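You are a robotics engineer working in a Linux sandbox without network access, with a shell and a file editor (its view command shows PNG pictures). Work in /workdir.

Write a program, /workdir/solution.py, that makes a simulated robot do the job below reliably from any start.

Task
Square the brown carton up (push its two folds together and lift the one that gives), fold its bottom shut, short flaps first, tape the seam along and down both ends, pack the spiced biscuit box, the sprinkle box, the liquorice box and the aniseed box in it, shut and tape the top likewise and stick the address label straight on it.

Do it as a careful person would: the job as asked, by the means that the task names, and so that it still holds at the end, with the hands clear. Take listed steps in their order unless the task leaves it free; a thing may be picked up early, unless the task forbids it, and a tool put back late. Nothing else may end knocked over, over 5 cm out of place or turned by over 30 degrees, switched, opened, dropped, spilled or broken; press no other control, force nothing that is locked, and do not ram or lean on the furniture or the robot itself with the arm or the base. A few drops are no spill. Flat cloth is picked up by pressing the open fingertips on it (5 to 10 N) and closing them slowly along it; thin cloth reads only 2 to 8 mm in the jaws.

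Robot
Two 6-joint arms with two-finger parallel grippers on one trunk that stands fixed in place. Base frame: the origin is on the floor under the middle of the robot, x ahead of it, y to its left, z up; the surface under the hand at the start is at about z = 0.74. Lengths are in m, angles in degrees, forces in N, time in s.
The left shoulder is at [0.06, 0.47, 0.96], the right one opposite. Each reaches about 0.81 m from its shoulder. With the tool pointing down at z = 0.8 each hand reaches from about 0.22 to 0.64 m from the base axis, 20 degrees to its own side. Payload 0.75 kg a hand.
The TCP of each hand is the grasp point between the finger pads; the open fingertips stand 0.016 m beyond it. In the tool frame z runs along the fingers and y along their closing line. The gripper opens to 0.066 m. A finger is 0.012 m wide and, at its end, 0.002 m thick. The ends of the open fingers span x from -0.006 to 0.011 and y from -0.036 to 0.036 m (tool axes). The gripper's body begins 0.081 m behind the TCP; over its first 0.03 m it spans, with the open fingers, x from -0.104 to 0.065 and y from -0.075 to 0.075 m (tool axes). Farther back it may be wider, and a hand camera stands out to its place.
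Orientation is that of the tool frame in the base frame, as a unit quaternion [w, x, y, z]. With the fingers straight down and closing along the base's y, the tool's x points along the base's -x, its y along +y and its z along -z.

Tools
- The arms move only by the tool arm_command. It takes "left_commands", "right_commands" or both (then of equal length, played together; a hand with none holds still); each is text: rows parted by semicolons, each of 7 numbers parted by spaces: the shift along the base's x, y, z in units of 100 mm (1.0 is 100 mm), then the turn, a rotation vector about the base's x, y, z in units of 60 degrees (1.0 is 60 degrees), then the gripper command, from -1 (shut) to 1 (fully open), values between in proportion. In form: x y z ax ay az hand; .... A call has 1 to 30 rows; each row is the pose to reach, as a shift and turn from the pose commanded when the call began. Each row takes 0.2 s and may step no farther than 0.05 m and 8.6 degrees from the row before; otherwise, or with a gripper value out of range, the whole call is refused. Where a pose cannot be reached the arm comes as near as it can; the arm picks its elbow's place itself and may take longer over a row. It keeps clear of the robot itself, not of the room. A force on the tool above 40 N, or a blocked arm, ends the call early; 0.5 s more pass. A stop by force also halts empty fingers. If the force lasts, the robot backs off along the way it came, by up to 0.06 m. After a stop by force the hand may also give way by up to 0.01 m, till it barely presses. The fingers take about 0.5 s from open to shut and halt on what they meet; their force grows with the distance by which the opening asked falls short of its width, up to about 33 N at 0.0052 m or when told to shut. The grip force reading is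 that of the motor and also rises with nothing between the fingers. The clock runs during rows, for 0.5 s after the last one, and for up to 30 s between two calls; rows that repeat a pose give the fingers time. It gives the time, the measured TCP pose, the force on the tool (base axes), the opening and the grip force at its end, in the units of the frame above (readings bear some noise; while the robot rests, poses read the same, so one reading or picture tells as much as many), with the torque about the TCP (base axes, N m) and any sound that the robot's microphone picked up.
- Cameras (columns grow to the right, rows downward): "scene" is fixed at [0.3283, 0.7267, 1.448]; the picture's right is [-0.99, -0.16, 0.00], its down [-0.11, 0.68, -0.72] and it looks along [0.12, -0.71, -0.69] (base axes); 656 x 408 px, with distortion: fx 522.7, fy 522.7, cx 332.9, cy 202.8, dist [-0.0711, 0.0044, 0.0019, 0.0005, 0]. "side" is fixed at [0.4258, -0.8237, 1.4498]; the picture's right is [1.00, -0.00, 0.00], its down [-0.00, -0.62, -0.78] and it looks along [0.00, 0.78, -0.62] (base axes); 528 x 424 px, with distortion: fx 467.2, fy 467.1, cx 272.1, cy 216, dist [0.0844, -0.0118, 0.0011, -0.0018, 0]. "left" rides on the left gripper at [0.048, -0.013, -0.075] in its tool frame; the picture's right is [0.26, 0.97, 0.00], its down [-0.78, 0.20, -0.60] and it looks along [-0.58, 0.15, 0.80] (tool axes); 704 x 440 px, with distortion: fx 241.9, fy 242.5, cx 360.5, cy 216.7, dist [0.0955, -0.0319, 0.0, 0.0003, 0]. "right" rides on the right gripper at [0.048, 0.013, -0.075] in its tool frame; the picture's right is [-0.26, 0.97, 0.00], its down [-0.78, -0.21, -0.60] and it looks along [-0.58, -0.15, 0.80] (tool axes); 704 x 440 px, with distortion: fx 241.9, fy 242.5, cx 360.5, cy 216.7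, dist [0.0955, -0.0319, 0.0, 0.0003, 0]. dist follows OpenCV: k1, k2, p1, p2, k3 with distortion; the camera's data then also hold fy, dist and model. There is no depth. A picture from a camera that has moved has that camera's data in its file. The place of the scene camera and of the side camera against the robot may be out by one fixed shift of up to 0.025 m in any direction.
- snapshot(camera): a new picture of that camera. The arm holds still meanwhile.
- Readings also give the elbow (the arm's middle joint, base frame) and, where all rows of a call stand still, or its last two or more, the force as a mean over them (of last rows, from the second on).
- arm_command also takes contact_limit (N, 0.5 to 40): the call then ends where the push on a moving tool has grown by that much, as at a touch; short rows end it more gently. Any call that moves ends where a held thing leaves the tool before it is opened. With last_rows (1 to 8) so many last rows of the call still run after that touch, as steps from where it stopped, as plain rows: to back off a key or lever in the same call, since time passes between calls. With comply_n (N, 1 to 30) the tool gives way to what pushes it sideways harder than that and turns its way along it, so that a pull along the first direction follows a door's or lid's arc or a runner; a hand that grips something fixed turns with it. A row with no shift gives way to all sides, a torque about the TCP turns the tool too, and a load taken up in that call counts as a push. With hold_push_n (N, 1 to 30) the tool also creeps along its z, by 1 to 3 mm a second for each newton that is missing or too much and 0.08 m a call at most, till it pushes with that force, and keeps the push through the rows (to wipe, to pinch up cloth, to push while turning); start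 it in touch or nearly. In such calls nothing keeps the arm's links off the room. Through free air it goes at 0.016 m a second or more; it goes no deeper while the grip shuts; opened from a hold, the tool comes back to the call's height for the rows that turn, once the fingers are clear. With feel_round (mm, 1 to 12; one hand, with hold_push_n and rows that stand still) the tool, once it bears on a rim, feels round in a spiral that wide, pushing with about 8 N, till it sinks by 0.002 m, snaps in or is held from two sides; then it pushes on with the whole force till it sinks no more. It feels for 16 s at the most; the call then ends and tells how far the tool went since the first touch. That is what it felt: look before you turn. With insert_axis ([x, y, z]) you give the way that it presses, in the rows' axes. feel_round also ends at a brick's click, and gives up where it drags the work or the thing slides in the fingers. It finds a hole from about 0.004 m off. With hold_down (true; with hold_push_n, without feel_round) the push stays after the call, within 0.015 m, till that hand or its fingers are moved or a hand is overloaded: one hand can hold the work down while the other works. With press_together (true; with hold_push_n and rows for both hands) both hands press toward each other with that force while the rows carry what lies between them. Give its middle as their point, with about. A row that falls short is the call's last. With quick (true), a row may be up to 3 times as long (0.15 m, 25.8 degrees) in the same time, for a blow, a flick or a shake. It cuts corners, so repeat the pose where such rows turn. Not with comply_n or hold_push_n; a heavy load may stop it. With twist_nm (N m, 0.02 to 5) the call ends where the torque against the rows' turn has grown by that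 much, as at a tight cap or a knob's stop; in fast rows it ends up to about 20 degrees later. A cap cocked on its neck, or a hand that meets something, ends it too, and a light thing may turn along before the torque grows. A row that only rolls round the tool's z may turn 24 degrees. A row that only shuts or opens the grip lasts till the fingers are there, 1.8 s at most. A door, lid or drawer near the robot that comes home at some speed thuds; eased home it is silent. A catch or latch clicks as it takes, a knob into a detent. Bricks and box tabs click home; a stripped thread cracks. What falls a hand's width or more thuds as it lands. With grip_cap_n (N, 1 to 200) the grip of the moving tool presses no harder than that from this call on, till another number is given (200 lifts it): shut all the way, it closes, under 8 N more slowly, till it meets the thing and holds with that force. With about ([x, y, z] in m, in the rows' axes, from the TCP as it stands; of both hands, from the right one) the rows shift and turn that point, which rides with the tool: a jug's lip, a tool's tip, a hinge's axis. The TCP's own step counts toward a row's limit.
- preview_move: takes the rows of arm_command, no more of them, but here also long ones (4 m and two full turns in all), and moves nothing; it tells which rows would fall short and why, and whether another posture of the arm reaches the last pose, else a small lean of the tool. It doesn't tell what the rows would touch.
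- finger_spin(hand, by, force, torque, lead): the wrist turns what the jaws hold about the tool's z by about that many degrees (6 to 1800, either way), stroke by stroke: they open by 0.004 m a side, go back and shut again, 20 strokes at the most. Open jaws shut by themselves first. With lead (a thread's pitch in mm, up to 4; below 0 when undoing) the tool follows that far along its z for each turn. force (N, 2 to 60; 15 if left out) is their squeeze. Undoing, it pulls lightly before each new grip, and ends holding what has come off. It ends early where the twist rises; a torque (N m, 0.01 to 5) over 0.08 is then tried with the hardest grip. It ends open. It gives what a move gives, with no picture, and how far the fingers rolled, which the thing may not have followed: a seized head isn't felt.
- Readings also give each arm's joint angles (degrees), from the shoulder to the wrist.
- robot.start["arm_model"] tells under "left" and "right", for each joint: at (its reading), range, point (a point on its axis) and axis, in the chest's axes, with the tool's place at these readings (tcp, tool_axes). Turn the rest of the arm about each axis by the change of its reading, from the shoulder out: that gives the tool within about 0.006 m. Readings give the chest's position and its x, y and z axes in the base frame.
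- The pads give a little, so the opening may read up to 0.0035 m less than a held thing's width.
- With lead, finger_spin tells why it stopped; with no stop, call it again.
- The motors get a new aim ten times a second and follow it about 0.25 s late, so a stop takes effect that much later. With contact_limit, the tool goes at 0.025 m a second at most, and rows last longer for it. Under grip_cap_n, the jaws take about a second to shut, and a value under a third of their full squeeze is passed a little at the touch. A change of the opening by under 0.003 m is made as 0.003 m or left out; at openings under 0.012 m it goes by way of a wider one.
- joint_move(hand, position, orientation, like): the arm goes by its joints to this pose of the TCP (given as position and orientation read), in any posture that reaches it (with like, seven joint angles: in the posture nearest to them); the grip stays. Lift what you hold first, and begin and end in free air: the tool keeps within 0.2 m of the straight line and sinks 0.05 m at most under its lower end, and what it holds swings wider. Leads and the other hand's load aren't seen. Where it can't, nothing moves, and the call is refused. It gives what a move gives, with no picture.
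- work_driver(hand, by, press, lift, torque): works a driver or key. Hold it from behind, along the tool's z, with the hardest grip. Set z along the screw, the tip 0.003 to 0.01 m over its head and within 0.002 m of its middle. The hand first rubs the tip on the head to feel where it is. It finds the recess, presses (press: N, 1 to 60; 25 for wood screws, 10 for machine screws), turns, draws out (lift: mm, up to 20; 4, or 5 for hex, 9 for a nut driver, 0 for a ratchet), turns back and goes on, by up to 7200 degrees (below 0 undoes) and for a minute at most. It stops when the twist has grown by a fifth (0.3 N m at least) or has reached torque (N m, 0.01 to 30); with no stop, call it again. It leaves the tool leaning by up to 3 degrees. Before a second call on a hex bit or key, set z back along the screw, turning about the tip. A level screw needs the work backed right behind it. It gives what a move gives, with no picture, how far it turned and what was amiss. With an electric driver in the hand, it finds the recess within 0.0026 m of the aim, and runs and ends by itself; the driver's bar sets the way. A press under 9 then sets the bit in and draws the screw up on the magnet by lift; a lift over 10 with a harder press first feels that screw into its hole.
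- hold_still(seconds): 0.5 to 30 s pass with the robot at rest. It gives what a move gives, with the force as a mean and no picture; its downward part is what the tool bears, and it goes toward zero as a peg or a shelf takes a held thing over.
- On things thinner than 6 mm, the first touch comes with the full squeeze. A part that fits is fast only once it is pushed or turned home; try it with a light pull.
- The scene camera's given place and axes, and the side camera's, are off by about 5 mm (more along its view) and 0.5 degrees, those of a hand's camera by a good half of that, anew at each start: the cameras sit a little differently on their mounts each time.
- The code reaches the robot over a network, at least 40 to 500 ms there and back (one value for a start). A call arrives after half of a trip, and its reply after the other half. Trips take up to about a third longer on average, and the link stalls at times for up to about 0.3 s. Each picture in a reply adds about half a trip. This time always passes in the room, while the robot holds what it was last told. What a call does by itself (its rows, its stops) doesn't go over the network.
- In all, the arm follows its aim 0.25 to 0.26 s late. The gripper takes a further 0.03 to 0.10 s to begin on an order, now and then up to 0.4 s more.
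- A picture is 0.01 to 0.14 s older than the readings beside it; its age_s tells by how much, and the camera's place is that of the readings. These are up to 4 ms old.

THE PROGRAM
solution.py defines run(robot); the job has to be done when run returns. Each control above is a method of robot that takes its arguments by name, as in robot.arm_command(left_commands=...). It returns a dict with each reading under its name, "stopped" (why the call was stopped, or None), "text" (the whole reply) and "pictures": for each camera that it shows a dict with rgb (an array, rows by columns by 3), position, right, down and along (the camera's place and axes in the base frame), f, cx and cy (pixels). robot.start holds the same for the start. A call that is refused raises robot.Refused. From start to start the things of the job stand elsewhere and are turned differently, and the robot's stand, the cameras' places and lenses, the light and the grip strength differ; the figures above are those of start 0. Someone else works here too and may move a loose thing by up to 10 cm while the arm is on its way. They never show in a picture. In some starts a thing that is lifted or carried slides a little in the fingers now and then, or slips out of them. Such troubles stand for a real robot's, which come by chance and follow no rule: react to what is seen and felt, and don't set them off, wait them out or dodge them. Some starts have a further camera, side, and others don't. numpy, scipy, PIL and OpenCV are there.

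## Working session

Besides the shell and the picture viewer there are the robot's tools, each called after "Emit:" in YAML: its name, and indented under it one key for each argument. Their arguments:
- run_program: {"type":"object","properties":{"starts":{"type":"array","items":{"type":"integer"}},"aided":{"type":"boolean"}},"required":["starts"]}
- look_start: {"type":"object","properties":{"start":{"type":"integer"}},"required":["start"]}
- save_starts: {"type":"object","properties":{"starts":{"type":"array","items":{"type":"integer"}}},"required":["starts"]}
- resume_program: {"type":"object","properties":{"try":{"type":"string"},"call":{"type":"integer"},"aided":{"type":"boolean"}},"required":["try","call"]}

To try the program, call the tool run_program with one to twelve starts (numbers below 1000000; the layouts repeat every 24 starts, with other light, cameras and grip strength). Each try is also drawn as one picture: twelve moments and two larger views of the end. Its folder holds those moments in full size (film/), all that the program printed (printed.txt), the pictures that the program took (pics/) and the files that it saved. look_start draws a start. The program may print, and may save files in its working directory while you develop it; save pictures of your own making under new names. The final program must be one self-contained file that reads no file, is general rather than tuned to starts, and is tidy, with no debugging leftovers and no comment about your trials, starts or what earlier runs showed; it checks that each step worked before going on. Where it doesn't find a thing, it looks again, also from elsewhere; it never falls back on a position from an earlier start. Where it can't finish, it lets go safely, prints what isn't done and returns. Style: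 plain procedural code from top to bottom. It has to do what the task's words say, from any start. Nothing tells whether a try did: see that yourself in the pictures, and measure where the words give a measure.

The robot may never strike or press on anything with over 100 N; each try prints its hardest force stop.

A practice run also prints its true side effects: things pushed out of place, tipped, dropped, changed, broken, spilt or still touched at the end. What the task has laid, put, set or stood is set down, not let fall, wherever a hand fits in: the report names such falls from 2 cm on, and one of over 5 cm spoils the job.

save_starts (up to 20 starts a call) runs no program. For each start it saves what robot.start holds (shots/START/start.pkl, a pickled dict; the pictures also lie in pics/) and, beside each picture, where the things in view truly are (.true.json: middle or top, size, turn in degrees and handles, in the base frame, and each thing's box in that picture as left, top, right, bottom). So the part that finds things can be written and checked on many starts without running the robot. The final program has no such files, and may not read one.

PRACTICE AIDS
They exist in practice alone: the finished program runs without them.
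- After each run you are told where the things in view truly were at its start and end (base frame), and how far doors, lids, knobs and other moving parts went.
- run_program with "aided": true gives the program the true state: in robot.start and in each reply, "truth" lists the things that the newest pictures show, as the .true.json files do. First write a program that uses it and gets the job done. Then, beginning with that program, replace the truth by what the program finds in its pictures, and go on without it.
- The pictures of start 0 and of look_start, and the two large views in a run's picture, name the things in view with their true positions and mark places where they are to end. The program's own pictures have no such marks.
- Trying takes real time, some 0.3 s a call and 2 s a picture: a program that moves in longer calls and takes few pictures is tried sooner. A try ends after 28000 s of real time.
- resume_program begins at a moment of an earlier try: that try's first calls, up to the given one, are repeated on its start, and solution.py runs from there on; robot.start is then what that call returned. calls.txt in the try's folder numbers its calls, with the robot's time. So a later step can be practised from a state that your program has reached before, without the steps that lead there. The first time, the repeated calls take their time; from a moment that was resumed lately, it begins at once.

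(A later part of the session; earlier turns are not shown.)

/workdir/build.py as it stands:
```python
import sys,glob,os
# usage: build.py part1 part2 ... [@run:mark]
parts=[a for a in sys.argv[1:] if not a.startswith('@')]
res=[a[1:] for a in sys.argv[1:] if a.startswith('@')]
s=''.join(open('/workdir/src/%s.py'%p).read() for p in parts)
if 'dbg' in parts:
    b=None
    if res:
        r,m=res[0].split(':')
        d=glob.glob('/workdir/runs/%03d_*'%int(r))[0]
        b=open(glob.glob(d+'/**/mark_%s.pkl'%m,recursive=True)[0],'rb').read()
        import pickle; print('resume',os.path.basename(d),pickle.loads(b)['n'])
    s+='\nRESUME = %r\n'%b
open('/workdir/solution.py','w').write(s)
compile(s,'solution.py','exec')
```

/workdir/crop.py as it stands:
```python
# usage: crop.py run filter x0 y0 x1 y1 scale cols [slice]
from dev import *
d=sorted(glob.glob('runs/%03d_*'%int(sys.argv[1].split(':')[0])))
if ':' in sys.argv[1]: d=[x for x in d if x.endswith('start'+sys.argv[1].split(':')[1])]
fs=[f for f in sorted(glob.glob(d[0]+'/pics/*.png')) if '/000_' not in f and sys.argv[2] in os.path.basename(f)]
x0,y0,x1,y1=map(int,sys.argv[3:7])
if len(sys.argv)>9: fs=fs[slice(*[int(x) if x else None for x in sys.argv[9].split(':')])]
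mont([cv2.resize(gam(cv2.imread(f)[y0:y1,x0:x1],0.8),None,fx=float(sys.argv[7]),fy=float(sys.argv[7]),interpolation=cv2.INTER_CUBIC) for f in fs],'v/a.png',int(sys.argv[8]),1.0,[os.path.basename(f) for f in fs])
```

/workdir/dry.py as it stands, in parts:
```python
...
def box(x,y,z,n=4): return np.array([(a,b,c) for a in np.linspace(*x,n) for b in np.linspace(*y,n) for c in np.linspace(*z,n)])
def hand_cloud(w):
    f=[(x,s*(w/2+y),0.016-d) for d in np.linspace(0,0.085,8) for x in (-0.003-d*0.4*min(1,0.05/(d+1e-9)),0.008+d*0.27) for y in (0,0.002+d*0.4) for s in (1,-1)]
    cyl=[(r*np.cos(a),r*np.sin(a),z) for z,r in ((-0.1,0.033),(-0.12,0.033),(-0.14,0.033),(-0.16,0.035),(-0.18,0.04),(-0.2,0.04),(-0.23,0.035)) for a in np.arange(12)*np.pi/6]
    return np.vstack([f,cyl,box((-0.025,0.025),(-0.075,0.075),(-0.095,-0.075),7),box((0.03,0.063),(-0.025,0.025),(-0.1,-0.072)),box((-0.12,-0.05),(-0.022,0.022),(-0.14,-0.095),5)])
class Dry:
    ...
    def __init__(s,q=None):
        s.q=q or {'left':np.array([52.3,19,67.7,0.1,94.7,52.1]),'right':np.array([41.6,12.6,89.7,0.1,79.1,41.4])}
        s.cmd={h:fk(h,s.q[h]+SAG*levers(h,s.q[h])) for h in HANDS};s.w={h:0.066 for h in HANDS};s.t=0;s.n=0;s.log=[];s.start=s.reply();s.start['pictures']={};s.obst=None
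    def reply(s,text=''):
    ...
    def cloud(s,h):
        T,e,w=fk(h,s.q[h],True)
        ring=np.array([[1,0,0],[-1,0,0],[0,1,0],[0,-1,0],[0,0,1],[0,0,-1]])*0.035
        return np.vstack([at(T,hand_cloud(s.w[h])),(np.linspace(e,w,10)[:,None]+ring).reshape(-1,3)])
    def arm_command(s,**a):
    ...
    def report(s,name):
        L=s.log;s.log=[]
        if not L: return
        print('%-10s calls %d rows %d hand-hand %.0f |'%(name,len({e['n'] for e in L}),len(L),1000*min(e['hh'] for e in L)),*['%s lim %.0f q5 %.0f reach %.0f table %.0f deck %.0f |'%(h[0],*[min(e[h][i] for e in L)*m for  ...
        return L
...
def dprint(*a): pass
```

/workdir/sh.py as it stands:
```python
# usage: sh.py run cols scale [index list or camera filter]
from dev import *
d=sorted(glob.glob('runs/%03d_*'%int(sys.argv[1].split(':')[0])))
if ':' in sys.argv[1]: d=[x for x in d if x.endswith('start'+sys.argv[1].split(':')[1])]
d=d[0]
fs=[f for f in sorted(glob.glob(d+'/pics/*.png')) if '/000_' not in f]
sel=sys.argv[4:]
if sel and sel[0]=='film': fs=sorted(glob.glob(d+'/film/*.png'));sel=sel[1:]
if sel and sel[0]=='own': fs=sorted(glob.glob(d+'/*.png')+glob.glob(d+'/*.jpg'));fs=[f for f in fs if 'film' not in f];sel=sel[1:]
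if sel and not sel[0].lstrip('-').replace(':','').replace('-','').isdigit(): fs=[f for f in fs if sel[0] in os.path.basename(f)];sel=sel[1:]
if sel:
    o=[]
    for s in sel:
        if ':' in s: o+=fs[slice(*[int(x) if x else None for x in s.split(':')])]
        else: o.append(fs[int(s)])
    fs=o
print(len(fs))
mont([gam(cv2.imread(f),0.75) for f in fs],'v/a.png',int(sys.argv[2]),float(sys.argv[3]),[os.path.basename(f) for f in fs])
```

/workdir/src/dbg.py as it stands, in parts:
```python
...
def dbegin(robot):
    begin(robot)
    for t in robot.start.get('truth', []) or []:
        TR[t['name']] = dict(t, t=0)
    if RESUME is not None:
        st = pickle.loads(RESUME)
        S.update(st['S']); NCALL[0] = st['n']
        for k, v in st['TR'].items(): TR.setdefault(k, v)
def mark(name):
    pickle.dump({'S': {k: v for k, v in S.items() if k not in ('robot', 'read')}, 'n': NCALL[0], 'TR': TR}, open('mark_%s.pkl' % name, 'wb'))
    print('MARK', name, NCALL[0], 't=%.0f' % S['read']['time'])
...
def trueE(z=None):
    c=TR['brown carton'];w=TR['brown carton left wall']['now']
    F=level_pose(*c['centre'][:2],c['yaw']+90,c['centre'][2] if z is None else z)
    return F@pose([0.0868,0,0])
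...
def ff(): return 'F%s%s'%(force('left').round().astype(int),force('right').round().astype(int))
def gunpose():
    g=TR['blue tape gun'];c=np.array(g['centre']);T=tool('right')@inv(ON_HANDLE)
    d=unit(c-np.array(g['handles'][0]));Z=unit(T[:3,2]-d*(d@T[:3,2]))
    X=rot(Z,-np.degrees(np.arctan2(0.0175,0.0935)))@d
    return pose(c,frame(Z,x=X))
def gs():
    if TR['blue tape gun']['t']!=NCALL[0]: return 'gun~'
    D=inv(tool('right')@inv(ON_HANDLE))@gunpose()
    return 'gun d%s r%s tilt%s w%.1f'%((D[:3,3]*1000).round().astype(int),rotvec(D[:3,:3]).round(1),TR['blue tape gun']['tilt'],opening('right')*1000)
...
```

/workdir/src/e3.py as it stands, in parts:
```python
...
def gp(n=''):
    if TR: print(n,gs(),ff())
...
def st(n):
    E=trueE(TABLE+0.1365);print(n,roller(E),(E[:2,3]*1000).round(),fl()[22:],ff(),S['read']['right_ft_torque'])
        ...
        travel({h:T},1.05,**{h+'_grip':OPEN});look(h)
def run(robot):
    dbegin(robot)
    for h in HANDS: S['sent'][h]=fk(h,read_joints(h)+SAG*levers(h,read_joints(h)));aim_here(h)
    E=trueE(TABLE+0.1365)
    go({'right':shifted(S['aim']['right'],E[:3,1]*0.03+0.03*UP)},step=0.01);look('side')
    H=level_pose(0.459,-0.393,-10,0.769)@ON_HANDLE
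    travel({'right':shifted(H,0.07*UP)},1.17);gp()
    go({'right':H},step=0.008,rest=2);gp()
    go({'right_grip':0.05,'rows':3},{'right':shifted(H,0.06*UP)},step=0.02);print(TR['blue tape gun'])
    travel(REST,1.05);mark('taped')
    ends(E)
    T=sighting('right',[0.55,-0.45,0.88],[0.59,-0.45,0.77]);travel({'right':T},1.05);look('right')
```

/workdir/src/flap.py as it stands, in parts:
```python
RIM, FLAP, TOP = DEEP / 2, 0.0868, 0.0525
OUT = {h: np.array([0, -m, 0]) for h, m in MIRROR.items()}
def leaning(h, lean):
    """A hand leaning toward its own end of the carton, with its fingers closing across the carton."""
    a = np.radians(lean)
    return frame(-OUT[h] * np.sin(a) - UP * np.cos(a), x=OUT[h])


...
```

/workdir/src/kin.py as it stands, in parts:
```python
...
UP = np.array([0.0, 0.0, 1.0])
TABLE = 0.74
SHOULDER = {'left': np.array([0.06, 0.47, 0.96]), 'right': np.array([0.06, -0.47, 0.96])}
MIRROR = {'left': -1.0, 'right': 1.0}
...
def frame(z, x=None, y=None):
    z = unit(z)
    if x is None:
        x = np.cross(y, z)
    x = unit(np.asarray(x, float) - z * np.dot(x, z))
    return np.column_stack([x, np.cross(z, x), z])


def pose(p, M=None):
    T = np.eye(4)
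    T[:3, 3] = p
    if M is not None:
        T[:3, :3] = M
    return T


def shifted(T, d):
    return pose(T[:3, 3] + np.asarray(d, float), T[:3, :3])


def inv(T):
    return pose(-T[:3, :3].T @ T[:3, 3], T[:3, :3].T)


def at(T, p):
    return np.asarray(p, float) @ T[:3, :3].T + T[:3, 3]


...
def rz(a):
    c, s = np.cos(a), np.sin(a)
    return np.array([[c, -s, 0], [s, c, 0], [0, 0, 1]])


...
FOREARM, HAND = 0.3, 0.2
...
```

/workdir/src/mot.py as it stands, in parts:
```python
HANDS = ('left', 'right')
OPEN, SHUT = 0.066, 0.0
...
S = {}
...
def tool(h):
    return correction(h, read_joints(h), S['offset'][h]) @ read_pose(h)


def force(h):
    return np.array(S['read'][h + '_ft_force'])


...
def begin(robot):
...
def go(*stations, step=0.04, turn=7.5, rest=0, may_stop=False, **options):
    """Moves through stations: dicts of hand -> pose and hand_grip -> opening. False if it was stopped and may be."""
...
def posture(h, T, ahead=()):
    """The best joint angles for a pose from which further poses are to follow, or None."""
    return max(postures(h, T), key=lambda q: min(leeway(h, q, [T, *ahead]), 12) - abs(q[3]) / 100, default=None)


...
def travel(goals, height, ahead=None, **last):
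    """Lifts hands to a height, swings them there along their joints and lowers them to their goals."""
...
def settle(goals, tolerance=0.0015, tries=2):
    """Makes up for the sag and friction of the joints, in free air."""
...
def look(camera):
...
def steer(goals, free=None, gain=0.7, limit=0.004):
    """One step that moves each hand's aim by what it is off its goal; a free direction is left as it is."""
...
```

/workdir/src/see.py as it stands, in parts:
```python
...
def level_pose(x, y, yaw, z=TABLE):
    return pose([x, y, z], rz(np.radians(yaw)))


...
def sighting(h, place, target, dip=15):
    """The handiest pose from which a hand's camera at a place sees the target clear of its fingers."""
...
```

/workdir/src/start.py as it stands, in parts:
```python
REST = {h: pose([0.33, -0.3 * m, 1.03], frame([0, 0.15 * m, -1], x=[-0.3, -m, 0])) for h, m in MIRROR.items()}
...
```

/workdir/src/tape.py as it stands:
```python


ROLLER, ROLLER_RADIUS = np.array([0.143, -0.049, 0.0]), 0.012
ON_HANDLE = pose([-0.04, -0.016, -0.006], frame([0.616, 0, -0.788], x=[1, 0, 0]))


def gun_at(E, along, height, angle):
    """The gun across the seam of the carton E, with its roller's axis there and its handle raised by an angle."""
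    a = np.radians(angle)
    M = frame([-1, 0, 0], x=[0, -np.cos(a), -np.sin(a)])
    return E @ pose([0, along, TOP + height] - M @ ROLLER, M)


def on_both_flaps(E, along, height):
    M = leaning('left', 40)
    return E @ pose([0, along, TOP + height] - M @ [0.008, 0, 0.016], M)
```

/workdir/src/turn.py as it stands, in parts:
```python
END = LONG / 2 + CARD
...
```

View /workdir/v/a.png

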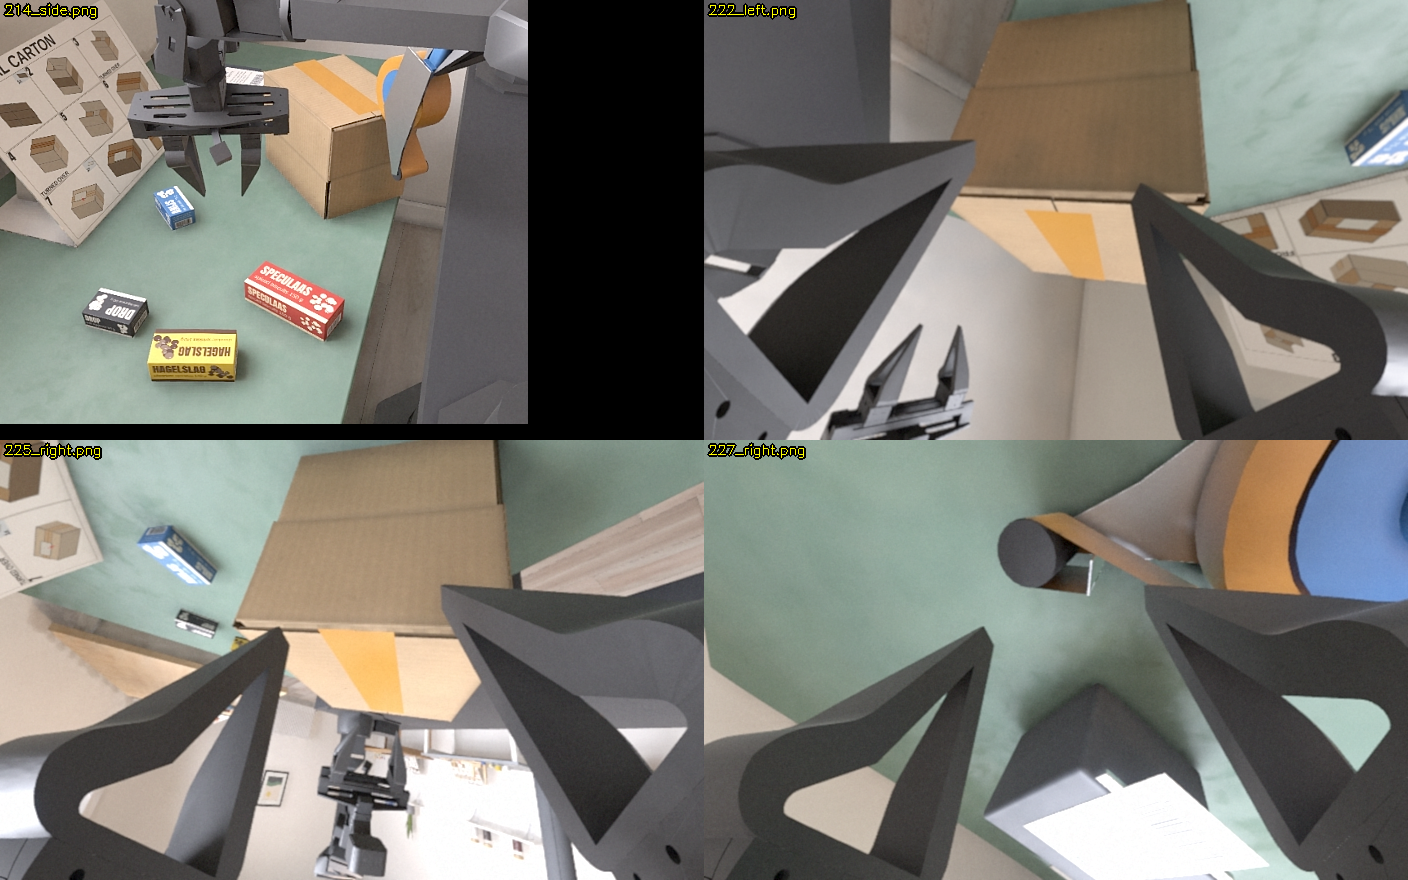

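```bash
cd /workdir; python3 - <<'EOF'
s=open('src/e3.py').read()
s=s[:s.index('def run')]+'''def run(robot):
    global ON_HANDLE
    dbegin(robot)
    ON_HANDLE=inv(gunpose())@tool('right')
    E=trueE(TABLE+0.1365)
    g=lambda *p:{'right':gun_at(E,*p)@ON_HANDLE}
    go({'left':shifted(S['aim']['left'],-0.012*UP)},step=0.005,rest=1)
    for d in (0.016,0.022,0.028,0.034,0.04):
        go(g(-e-0.005,-0.065,100),step=0.01,rest=1)
        go(g(-e+d,-0.065,100),step=0.005,rest=2);st('in %.0f'%(d*1000))
        go(g(-e+d,-0.03,100),step=0.005,rest=1);st('up');gp()
        if 'rip' in S['read']['text']: break
    print({k:v for k,v in S['read'].items() if 'left' not in k and 'right' not in k and k not in('truth','text')})
    go(g(-e+d,0,100),step=0.005,rest=1);st('up')
    go(g(-e+d+0.01,0.002,100),step=0.005,rest=1);st('corner')
    go(g(-0.05,0.0,100),step=0.005,rest=1);st('top');mark('top')
    go({'left':on_both_flaps(E,0.06,0.06)});travel({'left':shifted(REST['left'],[0.1,0.05,0])},1.03)
    go(g(0.03,0.0,100),step=0.01,turn=4,rest=1);st('top')
    go(g(0.03,0.02,100),step=0.005,turn=4,rest=1);st('lift')
    go(g(0.06,0.02,100),step=0.005,turn=4,rest=1);st('air');look('side')
    go(g(0.06,0.05,100),step=0.005,turn=4,rest=1);st('air');look('side')
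    go(g(0.06,0.09,100),step=0.005,turn=4,rest=1);st('air');look('side');look('scene')
'''
open('src/e3.py','w').write(s)
EOF
python3 build.py kin cam mot see dbg start sq stand flap turn tape e3 @65:wall
```

```text
resume 065_start18 140
```

Emit:
resume_program:
  try: "065_start18"
  call: 140
  aided: true

```text
start 18: the program ran to its end; ended at 331 s after 18 calls; force stops 0; side effects: parcel gun is still touched; picture: runs/068_start18/film.png
truly, at the start (base frame, m): brown carton middle [0.45, 0.035, 0.742], turned -90.0 degrees; spiced biscuit box middle [0.371, 0.256, 0.76], turned 163.0 degrees; brown carton inside top [0.405, 0.035, 0.828], turned -90.0 degrees; sprinkle box middle [0.468, 0.392, 0.76], turned 17.0 degrees; liquorice box middle [0.609, 0.355, 0.755], turned 0.0 degrees; aniseed box middle [0.637, 0.107, 0.756], turned -41.0 degrees; address label middle [0.665, -0.32, 0.815], turned -90.0 degrees; brown carton front bottom flap middle [0.356, 0.035, 0.742], turned to 0.0 degrees (shut 90.0, open 0.0); brown carton back bottom flap middle [0.356, -0.135, 0.752], turned to 0.0 degrees (shut 90.0, open 0.0); brown carton left bottom flap middle [0.36, 0.07, 0.749], turned to 0.0 degrees (shut 90.0, open 0.0); brown carton right bottom flap middle [0.36, -0.17, 0.745], turned to -0.0 degrees (shut 90.0, open 0.0); brown carton back wall middle [0.45, -0.135, 0.752], turned to 178.0 degrees (shut 90.0, open 0.0); brown carton left wall middle [0.45, 0.07, 0.749], turned to 2.0 degrees (shut 90.0, open 0.0); brown carton right wall middle [0.45, -0.17, 0.745], turned to 2.0 degrees (shut 90.0, open 0.0); brown carton left top flap middle [0.54, 0.07, 0.749], turned to 0.0 degrees (shut 90.0, open 0.0); brown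 carton front top flap middle [0.544, 0.035, 0.742], turned to 0.0 degrees (shut 90.0, open 0.0)
truly, at the end (base frame, m): brown carton middle [0.322, -0.154, 0.876], turned -44.0 degrees; spiced biscuit box middle [0.371, 0.256, 0.76], turned 163.0 degrees; brown carton inside top [0.382, -0.091, 0.921], turned -44.0 degrees; sprinkle box middle [0.468, 0.392, 0.76], turned 17.0 degrees; liquorice box middle [0.609, 0.355, 0.755], turned 0.0 degrees; aniseed box middle [0.639, 0.107, 0.756], turned -42.0 degrees; address label middle [0.665, -0.32, 0.815], turned -90.0 degrees; blue tape gun middle [0.397, -0.1, 1.153], turned 135.0 degrees; brown carton back bottom flap middle [0.413, -0.06, 0.927], turned to 90.3 degrees (shut 90.0, open 0.0); brown carton front bottom flap middle [0.352, -0.123, 0.927], turned to 90.3 degrees (shut 90.0, open 0.0); brown carton right bottom flap middle [0.439, -0.146, 0.923], turned to 90.0 degrees (shut 90.0, open 0.0); brown carton left bottom flap middle [0.326, -0.037, 0.923], turned to 90.0 degrees (shut 90.0, open 0.0); brown carton back wall middle [0.443, -0.029, 0.876], turned to 90.4 degrees (shut 90.0, open 0.0); brown carton right wall middle [0.47, -0.176, 0.876], turned to 89.6 degrees (shut 90.0, open 0.0); brown carton left wall middle [0.295, -0.007, 0.876], turned to 89.6 degrees (shut 90.0, open 0.0); brown carton back top flap middle [0.443, -0.029, 0.783], turned to 0.3 degrees (shut 90.0, open 0.0)
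truly, parts that move: brown carton front bottom flap turns from 90 (shut) to 0 (open) degrees: 0 at the start, 0 to 90.3 on the way, 90.3 at the end; brown carton back bottom flap turns from 90 (shut) to 0 (open) degrees: 0 at the start, 0 to 90.3 on the way, 90.3 at the end; brown carton left bottom flap turns from 90 (shut) to 0 (open) degrees: 0 at the start, 0 to 90 on the way, 90 at the end; brown carton right bottom flap turns from 90 (shut) to 0 (open) degrees: -0 at the start, -0 to 90 on the way, 90 at the end; brown carton back wall turns from 90 (shut) to 0 (open) degrees: 178 at the start, 89.8 to 178 on the way, 90.4 at the end; brown carton left wall turns from 90 (shut) to 0 (open) degrees: 2 at the start, 2 to 90.2 on the way, 89.6 at the end; brown carton right wall turns from 90 (shut) to 0 (open) degrees: 2 at the start, 2 to 90.2 on the way, 89.6 at the end; brown carton left top flap turns from 90 (shut) to 0 (open) degrees: 0 at the start, 0 to 0 on the way, -0 at the end
in 16 [   2 -137  -66] a98 s-0 [384. -98.]  y-44 t90 w90 L90 R90 F90 B90 F[-3  3 19][10  0 -3] [-0.27, -0.3, 0.11]
  TEXT 144 heard: rip
up [   4 -137  -36] a98 s-0 [384. -98.]  y-44 t90 w90 L90 R90 F90 B90 F[-3  4 19][ 3 -2 -8] [-0.3, -0.54, 0.12]
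 gun d[0 0 0] r[-0.   0.1  0.6] tilt90 w22.0 F[-3  4 19][ 3 -2 -8]
{'stopped': None, 'time': 305.0, 'chest position': [-0.0001, 0.0, 0.9601], 'chest axes': [[1.0, 0.0, 0.0002], [0.0, 1.0, -0.0001], [-0.0002, 0.0001, 1.0]], 'heard': 'rip', 'pictures': {}}
up [   0 -137   -7] a98 s-1 [384. -98.]  y-44 t90 w90 L90 R90 F90 B90 F[-2  4 19][ 2 -3 -8] [-0.28, -0.41, 0.09]
  TEXT 146 heard: rip
corner [   7 -128    5] a98 s1 [384. -98.]  y-44 t90 w90 L90 R90 F90 B90 F[-2  3 18][10  1  0] [-0.25, -0.18, 0.16]
top [  7 -42  10] a101 s1 [384. -98.]  y-44 t90 w90 L90 R90 F90 B90 F[-2  4 19][2 0 2] [-0.02, 0.25, 0.1]
MARK top 147 t=312
  TEXT 148 heard: snap, rip
  TEXT 150 heard: rip, rip
top [ 7 28 10] a101 s1 [382. -92.] ] y-44 t90 w90 L90 R90 F90 B90 F[ 5 -1  2][6 4 3] [0.15, 0.3, 0.04]
lift [ 1 27 24] a101 s0 [382. -92.] ] y-44 t90 w90 L90 R90 F90 B90 F[ 4 -2  0][-5 -5 -8] [0.12, -0.09, 0.01]
air [ 2 54 25] a100 s0 [382. -92.] ] y-44 t90 w90 L90 R90 F90 B90 F[ 4 -2 -1][-1 -1 -4] [-0.03, 0.06, 0.09]
air [ 2 55 51] a100 s-0 [382. -92.] ] y-44 t90 w90 L90 R90 F90 B90 F[ 2 -1  0][-5 -5 -9] [0.05, -0.11, 0.02]
air [ 2 56 91] a100 s-1 [382. -92.] ] y-44 t90 w90 L90 R90 F90 B90 F[ 3 -2  0][ -5  -6 -11] [0.07, -0.05, 0.01]
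```

```bash
cd /workdir; head -c 1500 runs/068*/printed.txt; python3 crop.py 68 side 250 0 500 200 2 3 -3:
```

```text
in 16 [   2 -137  -66] a98 s-0 [384. -98.]  y-44 t90 w90 L90 R90 F90 B90 F[-3  3 19][10  0 -3] [-0.27, -0.3, 0.11]
  TEXT 144 heard: rip
up [   4 -137  -36] a98 s-0 [384. -98.]  y-44 t90 w90 L90 R90 F90 B90 F[-3  4 19][ 3 -2 -8] [-0.3, -0.54, 0.12]
 gun d[0 0 0] r[-0.   0.1  0.6] tilt90 w22.0 F[-3  4 19][ 3 -2 -8]
{'stopped': None, 'time': 305.0, 'chest position': [-0.0001, 0.0, 0.9601], 'chest axes': [[1.0, 0.0, 0.0002], [0.0, 1.0, -0.0001], [-0.0002, 0.0001, 1.0]], 'heard': 'rip', 'pictures': {}}
up [   0 -137   -7] a98 s-1 [384. -98.]  y-44 t90 w90 L90 R90 F90 B90 F[-2  4 19][ 2 -3 -8] [-0.28, -0.41, 0.09]
  TEXT 146 heard: rip
corner [   7 -128    5] a98 s1 [384. -98.]  y-44 t90 w90 L90 R90 F90 B90 F[-2  3 18][10  1  0] [-0.25, -0.18, 0.16]
top [  7 -42  10] a101 s1 [384. -98.]  y-44 t90 w90 L90 R90 F90 B90 F[-2  4 19][2 0 2] [-0.02, 0.25, 0.1]
MARK top 147 t=312
  TEXT 148 heard: snap, rip
  TEXT 150 heard: rip, rip
top [ 7 28 10] a101 s1 [382. -92.] ] y-44 t90 w90 L90 R90 F90 B90 F[ 5 -1  2][6 4 3] [0.15, 0.3, 0.04]
lift [ 1 27 24] a101 s0 [382. -92.] ] y-44 t90 w90 L90 R90 F90 B90 F[ 4 -2  0][-5 -5 -8] [0.12, -0.09, 0.01]
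air [ 2 54 25] a100 s0 [382. -92.] ] y-44 t90 w90 L90 R90 F90 B90 F[ 4 -2 -1][-1 -1 -4] [-0.03, 0.06, 0.09]
air [ 2 55 51] a100 s-0 [382. -92.] ] y-44 t90 w90 L90 R90 F90 B90 F[ 2 -1  0][-5 -5 -9] [0.05, -0.11, 0.02]
air [ 2 56 91] a100 s-1 [382. -92.] ] y-44 t90 w90 L90 R90 F90 B90 F[ 3 -2  0][ -5  -6 -11] [0.07, -0.05, 0.01]
```

View /workdir/v/a.png

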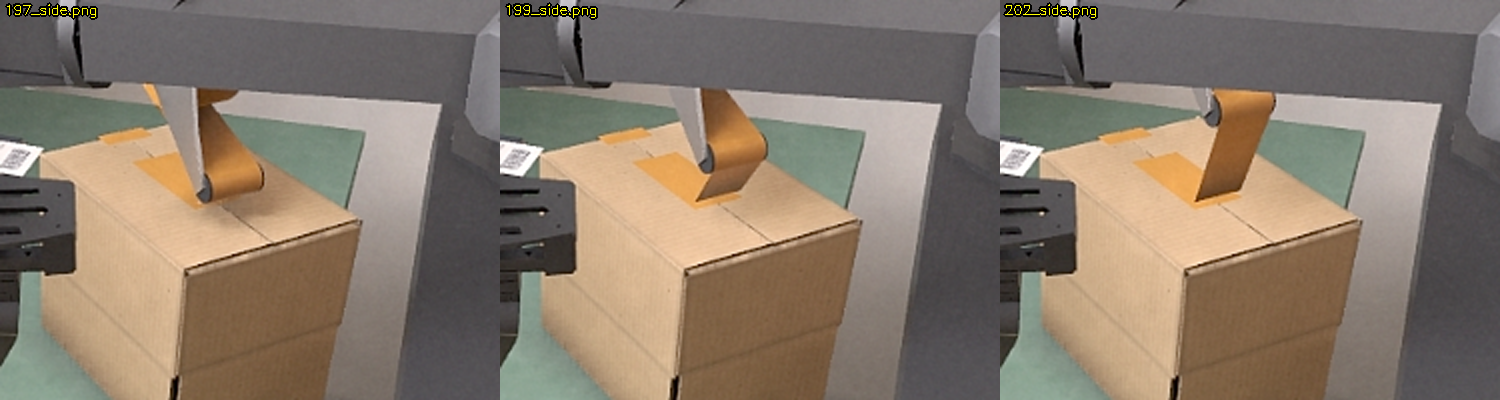

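```bash
cd /workdir; cat >> src/tape.py <<'EOF'


def on_top(E, height):
    """The left hand's shut fingertips on the far half of the carton's top, out of the gun's way."""
    M = rz(np.radians(-50)) @ leaning('left', 35)
    return E @ pose([0.04, 0, TOP + height] - M @ [0.008, 0, 0.016], M)


def press_down(T, newtons):
    """Sinks the left hand toward a pose under the surface until it pushes with a force."""
    for _ in range(8):
        if force('left')[2] > newtons:
            return
        go(steer({'left': T}, limit=0.007), rest=1)
EOF
cat > src/e3.py <<'EOF'
e=END+ROLLER_RADIUS
def gp(n=''):
    if TR: print(n,gs(),ff())
def roller(E):
    return at(inv(E),at(tool('right')@inv(S['held']),ROLLER))-[0,0,TOP]
def st(n):
    if not TR: return
    E=trueE(TABLE+0.1365);print(n,(roller(E)*1000).round().astype(int),(E[:2,3]*1000).round(),TR['brown carton']['yaw'],ff(),np.round(S['read']['right_ft_torque'],1),S['read'].get('heard'))
def roll(E,*way,step=0.006):
    go(*[{'right':shifted(gun_at(E,*p)@S['held'],-S['aside']*E[:3,0])} for p in way],step=step,turn=4,rest=1)
    S['aside']+=0.6*roller(E)[0]
    st(str(tuple(round(v*k) for v,k in zip(way[-1],(1000,1000,1)))))
def ends(E,z=0):
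    for h in HANDS:
        T=sighting(h,at(E,OUT[h]*0.25+[-0.04*MIRROR[h],0,0.12+z]),at(E,OUT[h]*0.12+[0,0,0.01]))
        travel({h:T},1.05,**{h+'_grip':OPEN});look(h)
def away(G):
    H=G@ON_HANDLE
    travel({'right':shifted(H,0.07*UP)},1.17)
    go({'right':H},step=0.008,rest=2)
    go({'right_grip':0.05,'rows':3},{'right':shifted(H,0.06*UP)},step=0.02)
    travel(REST,1.05)
def lay(E):
    S['aside']=0
    roll(E,(-e-0.012,-0.065,100),step=0.01)
    roll(E,(-e+0.022,-0.065,100))
    roll(E,(-e+0.022,-0.005,100))
    roll(E,(-e+0.016,0.008,100),(-e+0.022,0.0,100),(-e+0.032,-0.01,100))
    roll(E,(-0.04,-0.01,100))
    go({'left':on_both_flaps(E,0.06,0.06)});travel({'left':shifted(on_top(E,0.1),0.06*E[:3,0])},1.03,left_grip=SHUT)
    roll(E,(0.03,-0.012,80),step=0.01)
    roll(E,(0.1,-0.016,50),step=0.01)
    go({'left':on_top(E,0.02)},{'left':on_top(E,-0.015),'step':0.008},rest=1);press_down(on_top(E,-0.015),16);st('held');mark('end')
    roll(E,(e-0.012,-0.016,45))
    roll(E,(e,-0.012,42),(e-0.012,-0.018,42),(e-0.025,-0.025,42))
    roll(E,(e-0.025,-0.07,42));mark('down')
    roll(E,(e-0.01,-0.07,55))
    roll(E,(e-0.0,-0.07,65))
    roll(E,(e+0.01,-0.08,65))
    roll(E,(e+0.02,-0.09,65))
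    roll(E,(e+0.05,-0.09,65));look('side')
    go({'left':shifted(on_top(E,0.1),0.06*E[:3,0])})
    travel({'left':shifted(REST['left'],[0.1,0.05,0])},1.03)
def run(robot):
    dbegin(robot)
    S['held']=inv(gunpose())@tool('right')
    E=trueE(TABLE+0.1365)
    go({'left':on_both_flaps(E,0.05,0.06)});settle({'left':on_both_flaps(E,0.05,0.06)})
    go({'left':on_both_flaps(E,0.05,0.012)},{'left':on_both_flaps(E,0.05,-0.01),'left_grip':0.04},step=0.012,rest=1)
    press_down(on_both_flaps(E,0.05,-0.01),17);dprint('press')
    E=trueE(TABLE+0.1365);mark('pressed')
    lay(E)
    away(level_pose(0.459,-0.393,-10,0.769));mark('taped')
    ends(trueE(TABLE+0.1365))
EOF
python3 - <<'EOF'
s=open('dry.py').read()
s=s.replace("return np.vstack([at(T,hand_cloud(s.w[h])),","return np.vstack([at(T,hand_cloud(s.w[h])),*([at(T,s.held[h])] if h in s.held else []),").replace("s.obst=None","s.held={}")
s+='''
def mark(*a): pass
GUN=np.vstack([box((-0.153,-0.02),(-0.027,-0.005),(-0.016,0.016),6),[(0.036+0.055*np.cos(a),0.007+0.055*np.sin(a),z) for a in np.arange(16)*np.pi/8 for z in (-0.029,0,0.029)],box((0.09,0.155),(-0.06,-0.02),(-0.029,0.029))])
'''
open('dry.py','w').write(s)
EOF
cat > t.py <<'EOF'
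PARTS='kin cam mot see start sq stand flap turn tape e3'.split()
exec(open('dry.py').read())
TR={};look=lambda c:0
for stn in [(0.387,-0.095,46,TABLE+0.1365),(0.387,-0.095,46,TABLE+0.0525)]:
  R=Dry();begin(R)
  try:
    E=level_pose(*stn);S['held']=pose([-0.04,-0.016,-0.006],frame([0.77,0,-0.64],x=[1,0,0]))
    travel(REST,1.05);H=level_pose(0.459,-0.393,-10,0.769)@ON_HANDLE;travel({'right':H},0.95);R.held['right']=at(inv(S['held']),GUN)
    travel({'left':on_both_flaps(E,0.05,0.0)},1.03)
    travel({'right':gun_at(E,-e-0.03,0.02,95)@S['held']},1.12);R.report('start')
    press_down=lambda *a:0
    lay(E);L=R.report('lay');print({n:round(1000*min(l['hh'] for l in L if l['n']==n)) for n in {l['n'] for l in L}})
    away(level_pose(0.459,-0.393,-10,0.769));R.report('away')
  except RuntimeError as x: print(x);R.report('fail')
EOF
python3 t.py
```

```text
start      calls 5 rows 89 hand-hand 158 | l lim 29 q5 36 reach 65 table 215 deck 110 | r lim 31 q5 18 reach 69 table -42 deck 82 |
a place is out of reach of the left arm
fail       calls 6 rows 52 hand-hand 71 | l lim 41 q5 36 reach 92 table 215 deck 110 | r lim 55 q5 50 reach 77 table 101 deck 234 |
start      calls 5 rows 95 hand-hand 158 | l lim 29 q5 25 reach 65 table 131 deck 85 | r lim 31 q5 18 reach 74 table -42 deck 82 |
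lay        calls 20 rows 184 hand-hand 1 | l lim 19 q5 25 reach 21 table 124 deck 85 | r lim 27 q5 34 reach 49 table -3 deck 34 |
{6: 175, 7: 138, 8: 139, 9: 134, 10: 72, 11: 75, 12: 78, 13: 40, 14: 55, 15: 2, 16: 3, 17: 4, 18: 2, 19: 1, 20: 3, 21: 3, 22: 3, 23: 12, 24: 57, 25: 146}
away       calls 5 rows 80 hand-hand 249 | l lim 39 q5 79 reach 125 table 348 deck 171 | r lim 27 q5 18 reach 21 table -42 deck 49 |
```

```bash
cd /workdir; cat > t2.py <<'EOF'
PARTS='kin cam mot see start sq stand flap turn tape'.split()
exec(open('dry.py').read())
from scipy.spatial import cKDTree
R=Dry();begin(R)
import itertools
e=END+ROLLER_RADIUS
held=pose([-0.04,-0.016,-0.006],frame([0.77,0,-0.64],x=[1,0,0]))
def cloud(h,T,w,gun=False):
    q=posture(h,T)
    if q is None: return None,None
    R.q[h]=q;R.w[h]=w;R.held={h:at(inv(held),GUN)} if gun else {}
    return R.cloud(h),q
def reach(h,T): return 0.604-np.linalg.norm(T[:3,3]-T[:3,2]*HAND-SHOULDER[h])
full=[(-e-0.015,-0.065,100),(-e+0.02,-0.065,100),(-e+0.02,0.012,100),(-0.04,-0.01,100),(0.03,-0.01,80),(0.1,-0.01,50),(e,0.012,44),(e,-0.07,42),(e+0.03,-0.08,65)]
for stn in [(0.39,-0.1,45),(0.38,-0.07,50),(0.36,-0.06,52),(0.36,-0.06,60),(0.36,-0.09,45),(0.36,-0.09,55)]:
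    E=level_pose(*stn,TABLE+0.1365);E2=level_pose(*stn,TABLE+0.0525)
    way=[gun_at(E,*p)@held for p in full]
    tree=cKDTree(np.vstack([cloud('right',T,0.022,True)[0] for T in way[5:]]))
    res=[]
    for ac,al,lean,d,roll in itertools.product((0.05,0.07),(-0.06,-0.02,0.02,0.06),(20,35,50,65),(-20,-35,-50,-65,-80),(0,90,180,270)):
        M=rz(np.radians(d))@leaning('left',lean)@rz(np.radians(roll))
        T=E@pose([ac,al,TOP]-M@[0,0,0.016],M)
        if reach('left',T)<0.02: continue
        c,q=cloud('left',T,0.003)
        if c is None or c[64:,2].min()<E[2,3]+TOP+0.005: continue
        res.append((round(1000*tree.query(c)[0].min()),round(1000*reach('left',T)),ac,al,lean,d,roll,q.round().astype(int).tolist()))
    print(stn,'right reach',round(1000*min(reach('right',T) for T in way)),'deck',round(1000*min(np.maximum(c[:,0]-0.15,c[:,2]-0.85).min() for c in [cloud('right',gun_at(E2,*p)@held,0.022,True)[0] for p in full])))
    for r in sorted(res,reverse=True)[:4]: print('   ',r)
EOF
python3 t2.py
```

```text
(0.39, -0.1, 45) right reach 18 deck 44
    (59, 45, 0.07, 0.02, 50, -65, 0, [40, 45, 56, 51, 67, -86])
    (44, 21, 0.07, 0.02, 35, -65, 0, [44, 49, 43, 33, 75, -71])
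    (42, 21, 0.07, 0.02, 35, -65, 270, [44, 49, 43, 33, 75, 19])
    (42, 21, 0.07, 0.02, 35, -65, 180, [44, 49, 43, 33, 75, 109])
(0.38, -0.07, 50) right reach 18 deck 35
    (61, 49, 0.07, 0.02, 50, -80, 0, [37, 44, 59, 51, 76, -95])
    (59, 90, 0.07, 0.02, 50, -65, 0, [39, 35, 75, 55, 59, -92])
    (58, 51, 0.07, -0.02, 50, -65, 0, [39, 44, 59, 52, 64, -85])
    (56, 47, 0.07, -0.06, 50, -50, 0, [41, 45, 58, 48, 51, -71])
(0.36, -0.06, 52) right reach 18 deck 15
    (82, 40, 0.07, -0.02, 50, -80, 0, [38, 47, 54, 51, 76, -92])
    (74, 41, 0.07, -0.06, 50, -65, 0, [39, 46, 54, 50, 63, -81])
    (67, 23, 0.07, -0.02, 35, -80, 90, [42, 48, 44, -146, -80, 11])
    (66, 23, 0.07, -0.02, 35, -80, 270, [42, 48, 44, 34, 80, 11])
(0.36, -0.06, 60) right reach 48 deck 10
    (97, 32, 0.07, -0.06, 50, -80, 0, [38, 49, 50, 51, 71, -85])
    (82, 71, 0.07, -0.02, 50, -80, 0, [38, 39, 68, 53, 65, -92])
    (81, 29, 0.05, -0.06, 50, -80, 0, [40, 50, 48, 50, 70, -83])
    (76, 38, 0.07, -0.06, 35, -65, 270, [43, 43, 53, 30, 64, 30])
(0.36, -0.09, 45) right reach 8 deck 29
    (61, 32, 0.07, 0.02, 50, -80, 0, [40, 49, 50, 51, 81, -93])
    (59, 73, 0.07, 0.02, 50, -65, 0, [41, 38, 69, 53, 63, -91])
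    (58, 34, 0.07, -0.02, 50, -65, 0, [41, 48, 51, 50, 68, -83])
    (56, 32, 0.07, -0.06, 50, -50, 0, [44, 49, 50, 47, 55, -70])
(0.36, -0.09, 55) right reach 61 deck 15
    (82, 33, 0.07, -0.02, 50, -80, 0, [40, 49, 50, 51, 72, -87])
    (74, 33, 0.07, -0.06, 50, -65, 0, [42, 49, 50, 49, 60, -75])
    (64, 25, 0.07, -0.06, 35, -50, 270, [48, 47, 45, 24, 61, 46])
    (63, 31, 0.05, -0.02, 50, -80, 0, [43, 49, 49, 50, 71, -85])
```

```bash
cd /workdir; python3 - <<'EOF'
s=open('src/tape.py').read()
s=s.replace("rz(np.radians(-50)) @ leaning('left', 35)","rz(np.radians(-65)) @ leaning('left', 50)").replace("[0.04, 0, TOP + height]","[0.06, 0.02, TOP + height]")
open('src/tape.py','w').write(s)
s=open('src/e3.py').read()
s=s.replace("shifted(on_top(E,0.1),0.06*E[:3,0])","shifted(on_top(E,0.05),0.03*E[:3,0]+0.03*E[:3,1])").replace("go({'left':on_both_flaps(E,0.06,0.06)});travel({'left':shifted(on_top(E,0.05),0.03*E[:3,0]+0.03*E[:3,1])},1.03,left_grip=SHUT)","go({'left':on_both_flaps(E,0.06,0.05)},{'left':shifted(on_top(E,0.05),0.03*E[:3,0]+0.03*E[:3,1]),'left_grip':SHUT})").replace("-0.015),16)","-0.015),20)")
open('src/e3.py','w').write(s)
EOF
python3 t.py; python3 build.py kin cam mot see dbg start sq stand flap turn tape e3 @64:gun
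```

```text
start      calls 5 rows 89 hand-hand 158 | l lim 29 q5 36 reach 65 table 215 deck 110 | r lim 31 q5 18 reach 69 table -42 deck 82 |
lay        calls 19 rows 171 hand-hand 41 | l lim 26 q5 33 reach 46 table 182 deck 110 | r lim 29 q5 49 reach 25 table 81 deck 56 |
{6: 175, 7: 137, 8: 138, 9: 134, 10: 71, 11: 76, 12: 56, 13: 54, 14: 43, 15: 41, 16: 42, 17: 42, 18: 44, 19: 46, 20: 42, 21: 42, 22: 43, 23: 74, 24: 111}
away       calls 5 rows 78 hand-hand 262 | l lim 39 q5 79 reach 125 table 348 deck 171 | r lim 27 q5 18 reach 21 table -42 deck 63 |
start      calls 5 rows 95 hand-hand 158 | l lim 29 q5 25 reach 65 table 131 deck 85 | r lim 31 q5 18 reach 74 table -42 deck 82 |
lay        calls 19 rows 173 hand-hand 41 | l lim 19 q5 20 reach 53 table 98 deck 85 | r lim 27 q5 34 reach 49 table -3 deck 34 |
{6: 175, 7: 138, 8: 139, 9: 134, 10: 72, 11: 78, 12: 57, 13: 55, 14: 43, 15: 41, 16: 42, 17: 43, 18: 44, 19: 45, 20: 44, 21: 42, 22: 43, 23: 73, 24: 113}
away       calls 5 rows 80 hand-hand 249 | l lim 39 q5 79 reach 125 table 348 deck 171 | r lim 27 q5 18 reach 21 table -42 deck 49 |
resume 064_start18 123
```

Emit:
resume_program:
  try: "064_start18"
  call: 123
  aided: true

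```text
start 18: the program crashed; ended at 319 s after 21 calls; force stops 0; side effects: parcel left is still touched; parcel gun is still touched; picture: runs/069_start18/film.png
truly, at the start (base frame, m): brown carton middle [0.45, 0.035, 0.742], turned -90.0 degrees; spiced biscuit box middle [0.371, 0.256, 0.76], turned 163.0 degrees; brown carton inside top [0.405, 0.035, 0.828], turned -90.0 degrees; sprinkle box middle [0.468, 0.392, 0.76], turned 17.0 degrees; liquorice box middle [0.609, 0.355, 0.755], turned 0.0 degrees; aniseed box middle [0.637, 0.107, 0.756], turned -41.0 degrees; address label middle [0.665, -0.32, 0.815], turned -90.0 degrees; brown carton front bottom flap middle [0.356, 0.035, 0.742], turned to 0.0 degrees (shut 90.0, open 0.0); brown carton back bottom flap middle [0.356, -0.135, 0.752], turned to 0.0 degrees (shut 90.0, open 0.0); brown carton left bottom flap middle [0.36, 0.07, 0.749], turned to 0.0 degrees (shut 90.0, open 0.0); brown carton right bottom flap middle [0.36, -0.17, 0.745], turned to -0.0 degrees (shut 90.0, open 0.0); brown carton back wall middle [0.45, -0.135, 0.752], turned to 178.0 degrees (shut 90.0, open 0.0); brown carton left wall middle [0.45, 0.07, 0.749], turned to 2.0 degrees (shut 90.0, open 0.0); brown carton right wall middle [0.45, -0.17, 0.745], turned to 2.0 degrees (shut 90.0, open 0.0); brown carton left top flap middle [0.54, 0.07, 0.749], turned to 0.0 degrees (shut 90.0, open 0.0); brown carton front top flap middle [0.544, 0.035, 0.742], turned to 0.0 degrees (shut 90.0, open 0.0)
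truly, at the end (base frame, m): brown carton middle [0.274, -0.054, 0.892], turned -27.0 degrees; spiced biscuit box middle [0.371, 0.256, 0.76], turned 163.0 degrees; brown carton inside top [0.306, 0.026, 0.938], turned -27.0 degrees; sprinkle box middle [0.468, 0.392, 0.76], turned 17.0 degrees; liquorice box middle [0.609, 0.355, 0.755], turned 0.0 degrees; aniseed box middle [0.639, 0.107, 0.756], turned -42.0 degrees; address label middle [0.665, -0.32, 0.815], turned -90.0 degrees; brown carton right wall middle [0.417, -0.03, 0.915], turned to 92.1 degrees (shut 90.0, open 0.0); brown carton right bottom flap middle [0.371, -0.009, 0.954], turned to 89.7 degrees (shut 90.0, open 0.0); blue tape gun middle [0.351, -0.02, 1.061], turned -50.0 degrees; brown carton right top flap middle [0.432, -0.035, 0.827], turned to 0.0 degrees (shut 90.0, open 0.0); brown carton back bottom flap middle [0.319, 0.069, 0.944], turned to 89.9 degrees (shut 90.0, open 0.0); brown carton front bottom flap middle [0.285, -0.012, 0.943], turned to 89.9 degrees (shut 90.0, open 0.0); brown carton back wall middle [0.347, 0.104, 0.895], turned to 87.9 degrees (shut 90.0, open 0.0); brown carton left bottom flap middle [0.235, 0.065, 0.926], turned to 89.7 degrees (shut 90.0, open 0.0); brown carton back top flap middle [0.362, 0.097, 0.803], turned to 1.5 degrees (shut 90.0, open 0.0)
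truly, parts that move: brown carton front bottom flap turns from 90 (shut) to 0 (open) degrees: 0 at the start, 0 to 90.3 on the way, 89.9 at the end; brown carton back bottom flap turns from 90 (shut) to 0 (open) degrees: 0 at the start, 0 to 90.3 on the way, 89.9 at the end; brown carton left bottom flap turns from 90 (shut) to 0 (open) degrees: 0 at the start, 0 to 90 on the way, 89.7 at the end; brown carton right bottom flap turns from 90 (shut) to 0 (open) degrees: -0 at the start, -0 to 90 on the way, 89.7 at the end; brown carton back wall turns from 90 (shut) to 0 (open) degrees: 178 at the start, 87.9 to 178 on the way, 87.9 at the end; brown carton left wall turns from 90 (shut) to 0 (open) degrees: 2 at the start, 2 to 90.2 on the way, 89.8 at the end; brown carton right wall turns from 90 (shut) to 0 (open) degrees: 2 at the start, 2 to 92.2 on the way, 92.1 at the end; brown carton left top flap turns from 90 (shut) to 0 (open) degrees: 0 at the start, 0 to 0 on the way, -0 at the end
press C[0.326, -0.158, 0.876] y-44 t90 w90 L90 R90 F90 B90 F[-3  0 21][-2  0 -5]
MARK pressed 131 t=286
(-148, -65, 100) [  -4 -147  -69] [386. -96.] -44.0 F[-1 -1 20][-1  0 -3] [ 0.1 -0.1  0. ] None
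(-114, -65, 100) [  -5 -135  -75] [386. -96.] -44.0 F[-2  0 20][10  0 -4] [-0.3 -0.5  0.2] None
(-114, -5, 100) [  -4 -134  -16] [386. -96.] -44.0 F[-2  1 21][-2 -5 -8] [-0.3 -0.5  0.1] None
  TEXT 135 heard: rip, rip
(-104, -10, 100) [   0 -132  -20] [386. -96.] -44.0 F[-2 -1 20][12  0 -2] [-0.5 -0.5  0.1] rip, rip
(-40, -10, 100) [   1 -107  -22] [386. -96.] -44.0 F[-4  1 21][17 -6 -2] [-1.2 -1.6  0.2] None
(30, -12, 80) [ -52 -125  -12] [314.  13.] -31.0 F[-6  3  0][ 4 -9 -6] [-0.5 -1.   0.3] None
(100, -16, 50) [ -51 -115   12] [302.  33.] -26.0 F[-4  2  0][ 13 -12   4] [-1.1 -2.1  0.9] None
held [ -44 -103    3] [311.  22.] -28.0 F[10  4 21][ 18 -10  -2] [-1.1 -2.3  1.5] None
MARK end 143 t=318
  STOP 144 stopped in row 5 (right hand): the arm was blocked; the commanded pose is now the measured one
Traceback (most recent call last):
  File "solution.py", line 995, in run
    lay(E)
    ~~~^^^
  File "solution.py", line 977, in lay
    roll(E,(e-0.012,-0.016,45))
    ~~~~^^^^^^^^^^^^^^^^^^^^^^^
  File "solution.py", line 953, in roll
    go(*[{'right':shifted(gun_at(E,*p)@S['held'],-S['aside']*E[:3,0])} for p in way],step=step,turn=4,rest=1)
    ~~^^^^^^^^^^^^^^^^^^^^^^^^^^^^^^^^^^^^^^^^^^^^^^^^^^^^^^^^^^^^^^^^^^^^^^^^^^^^^^^^^^^^^^^^^^^^^^^^^^^^^^^
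  File "solution.py", line 299, in go
    raise RuntimeError('a move was cut short: %s' % (S['read']['stopped'] or 'out of reach'))
RuntimeError: a move was cut short: stopped in row 5 (right hand): the arm was blocked; the commanded pose is now the measured one
```

```bash
cd /workdir; python3 sh.py 69 3 0.8 -3:
```

```text
1
```

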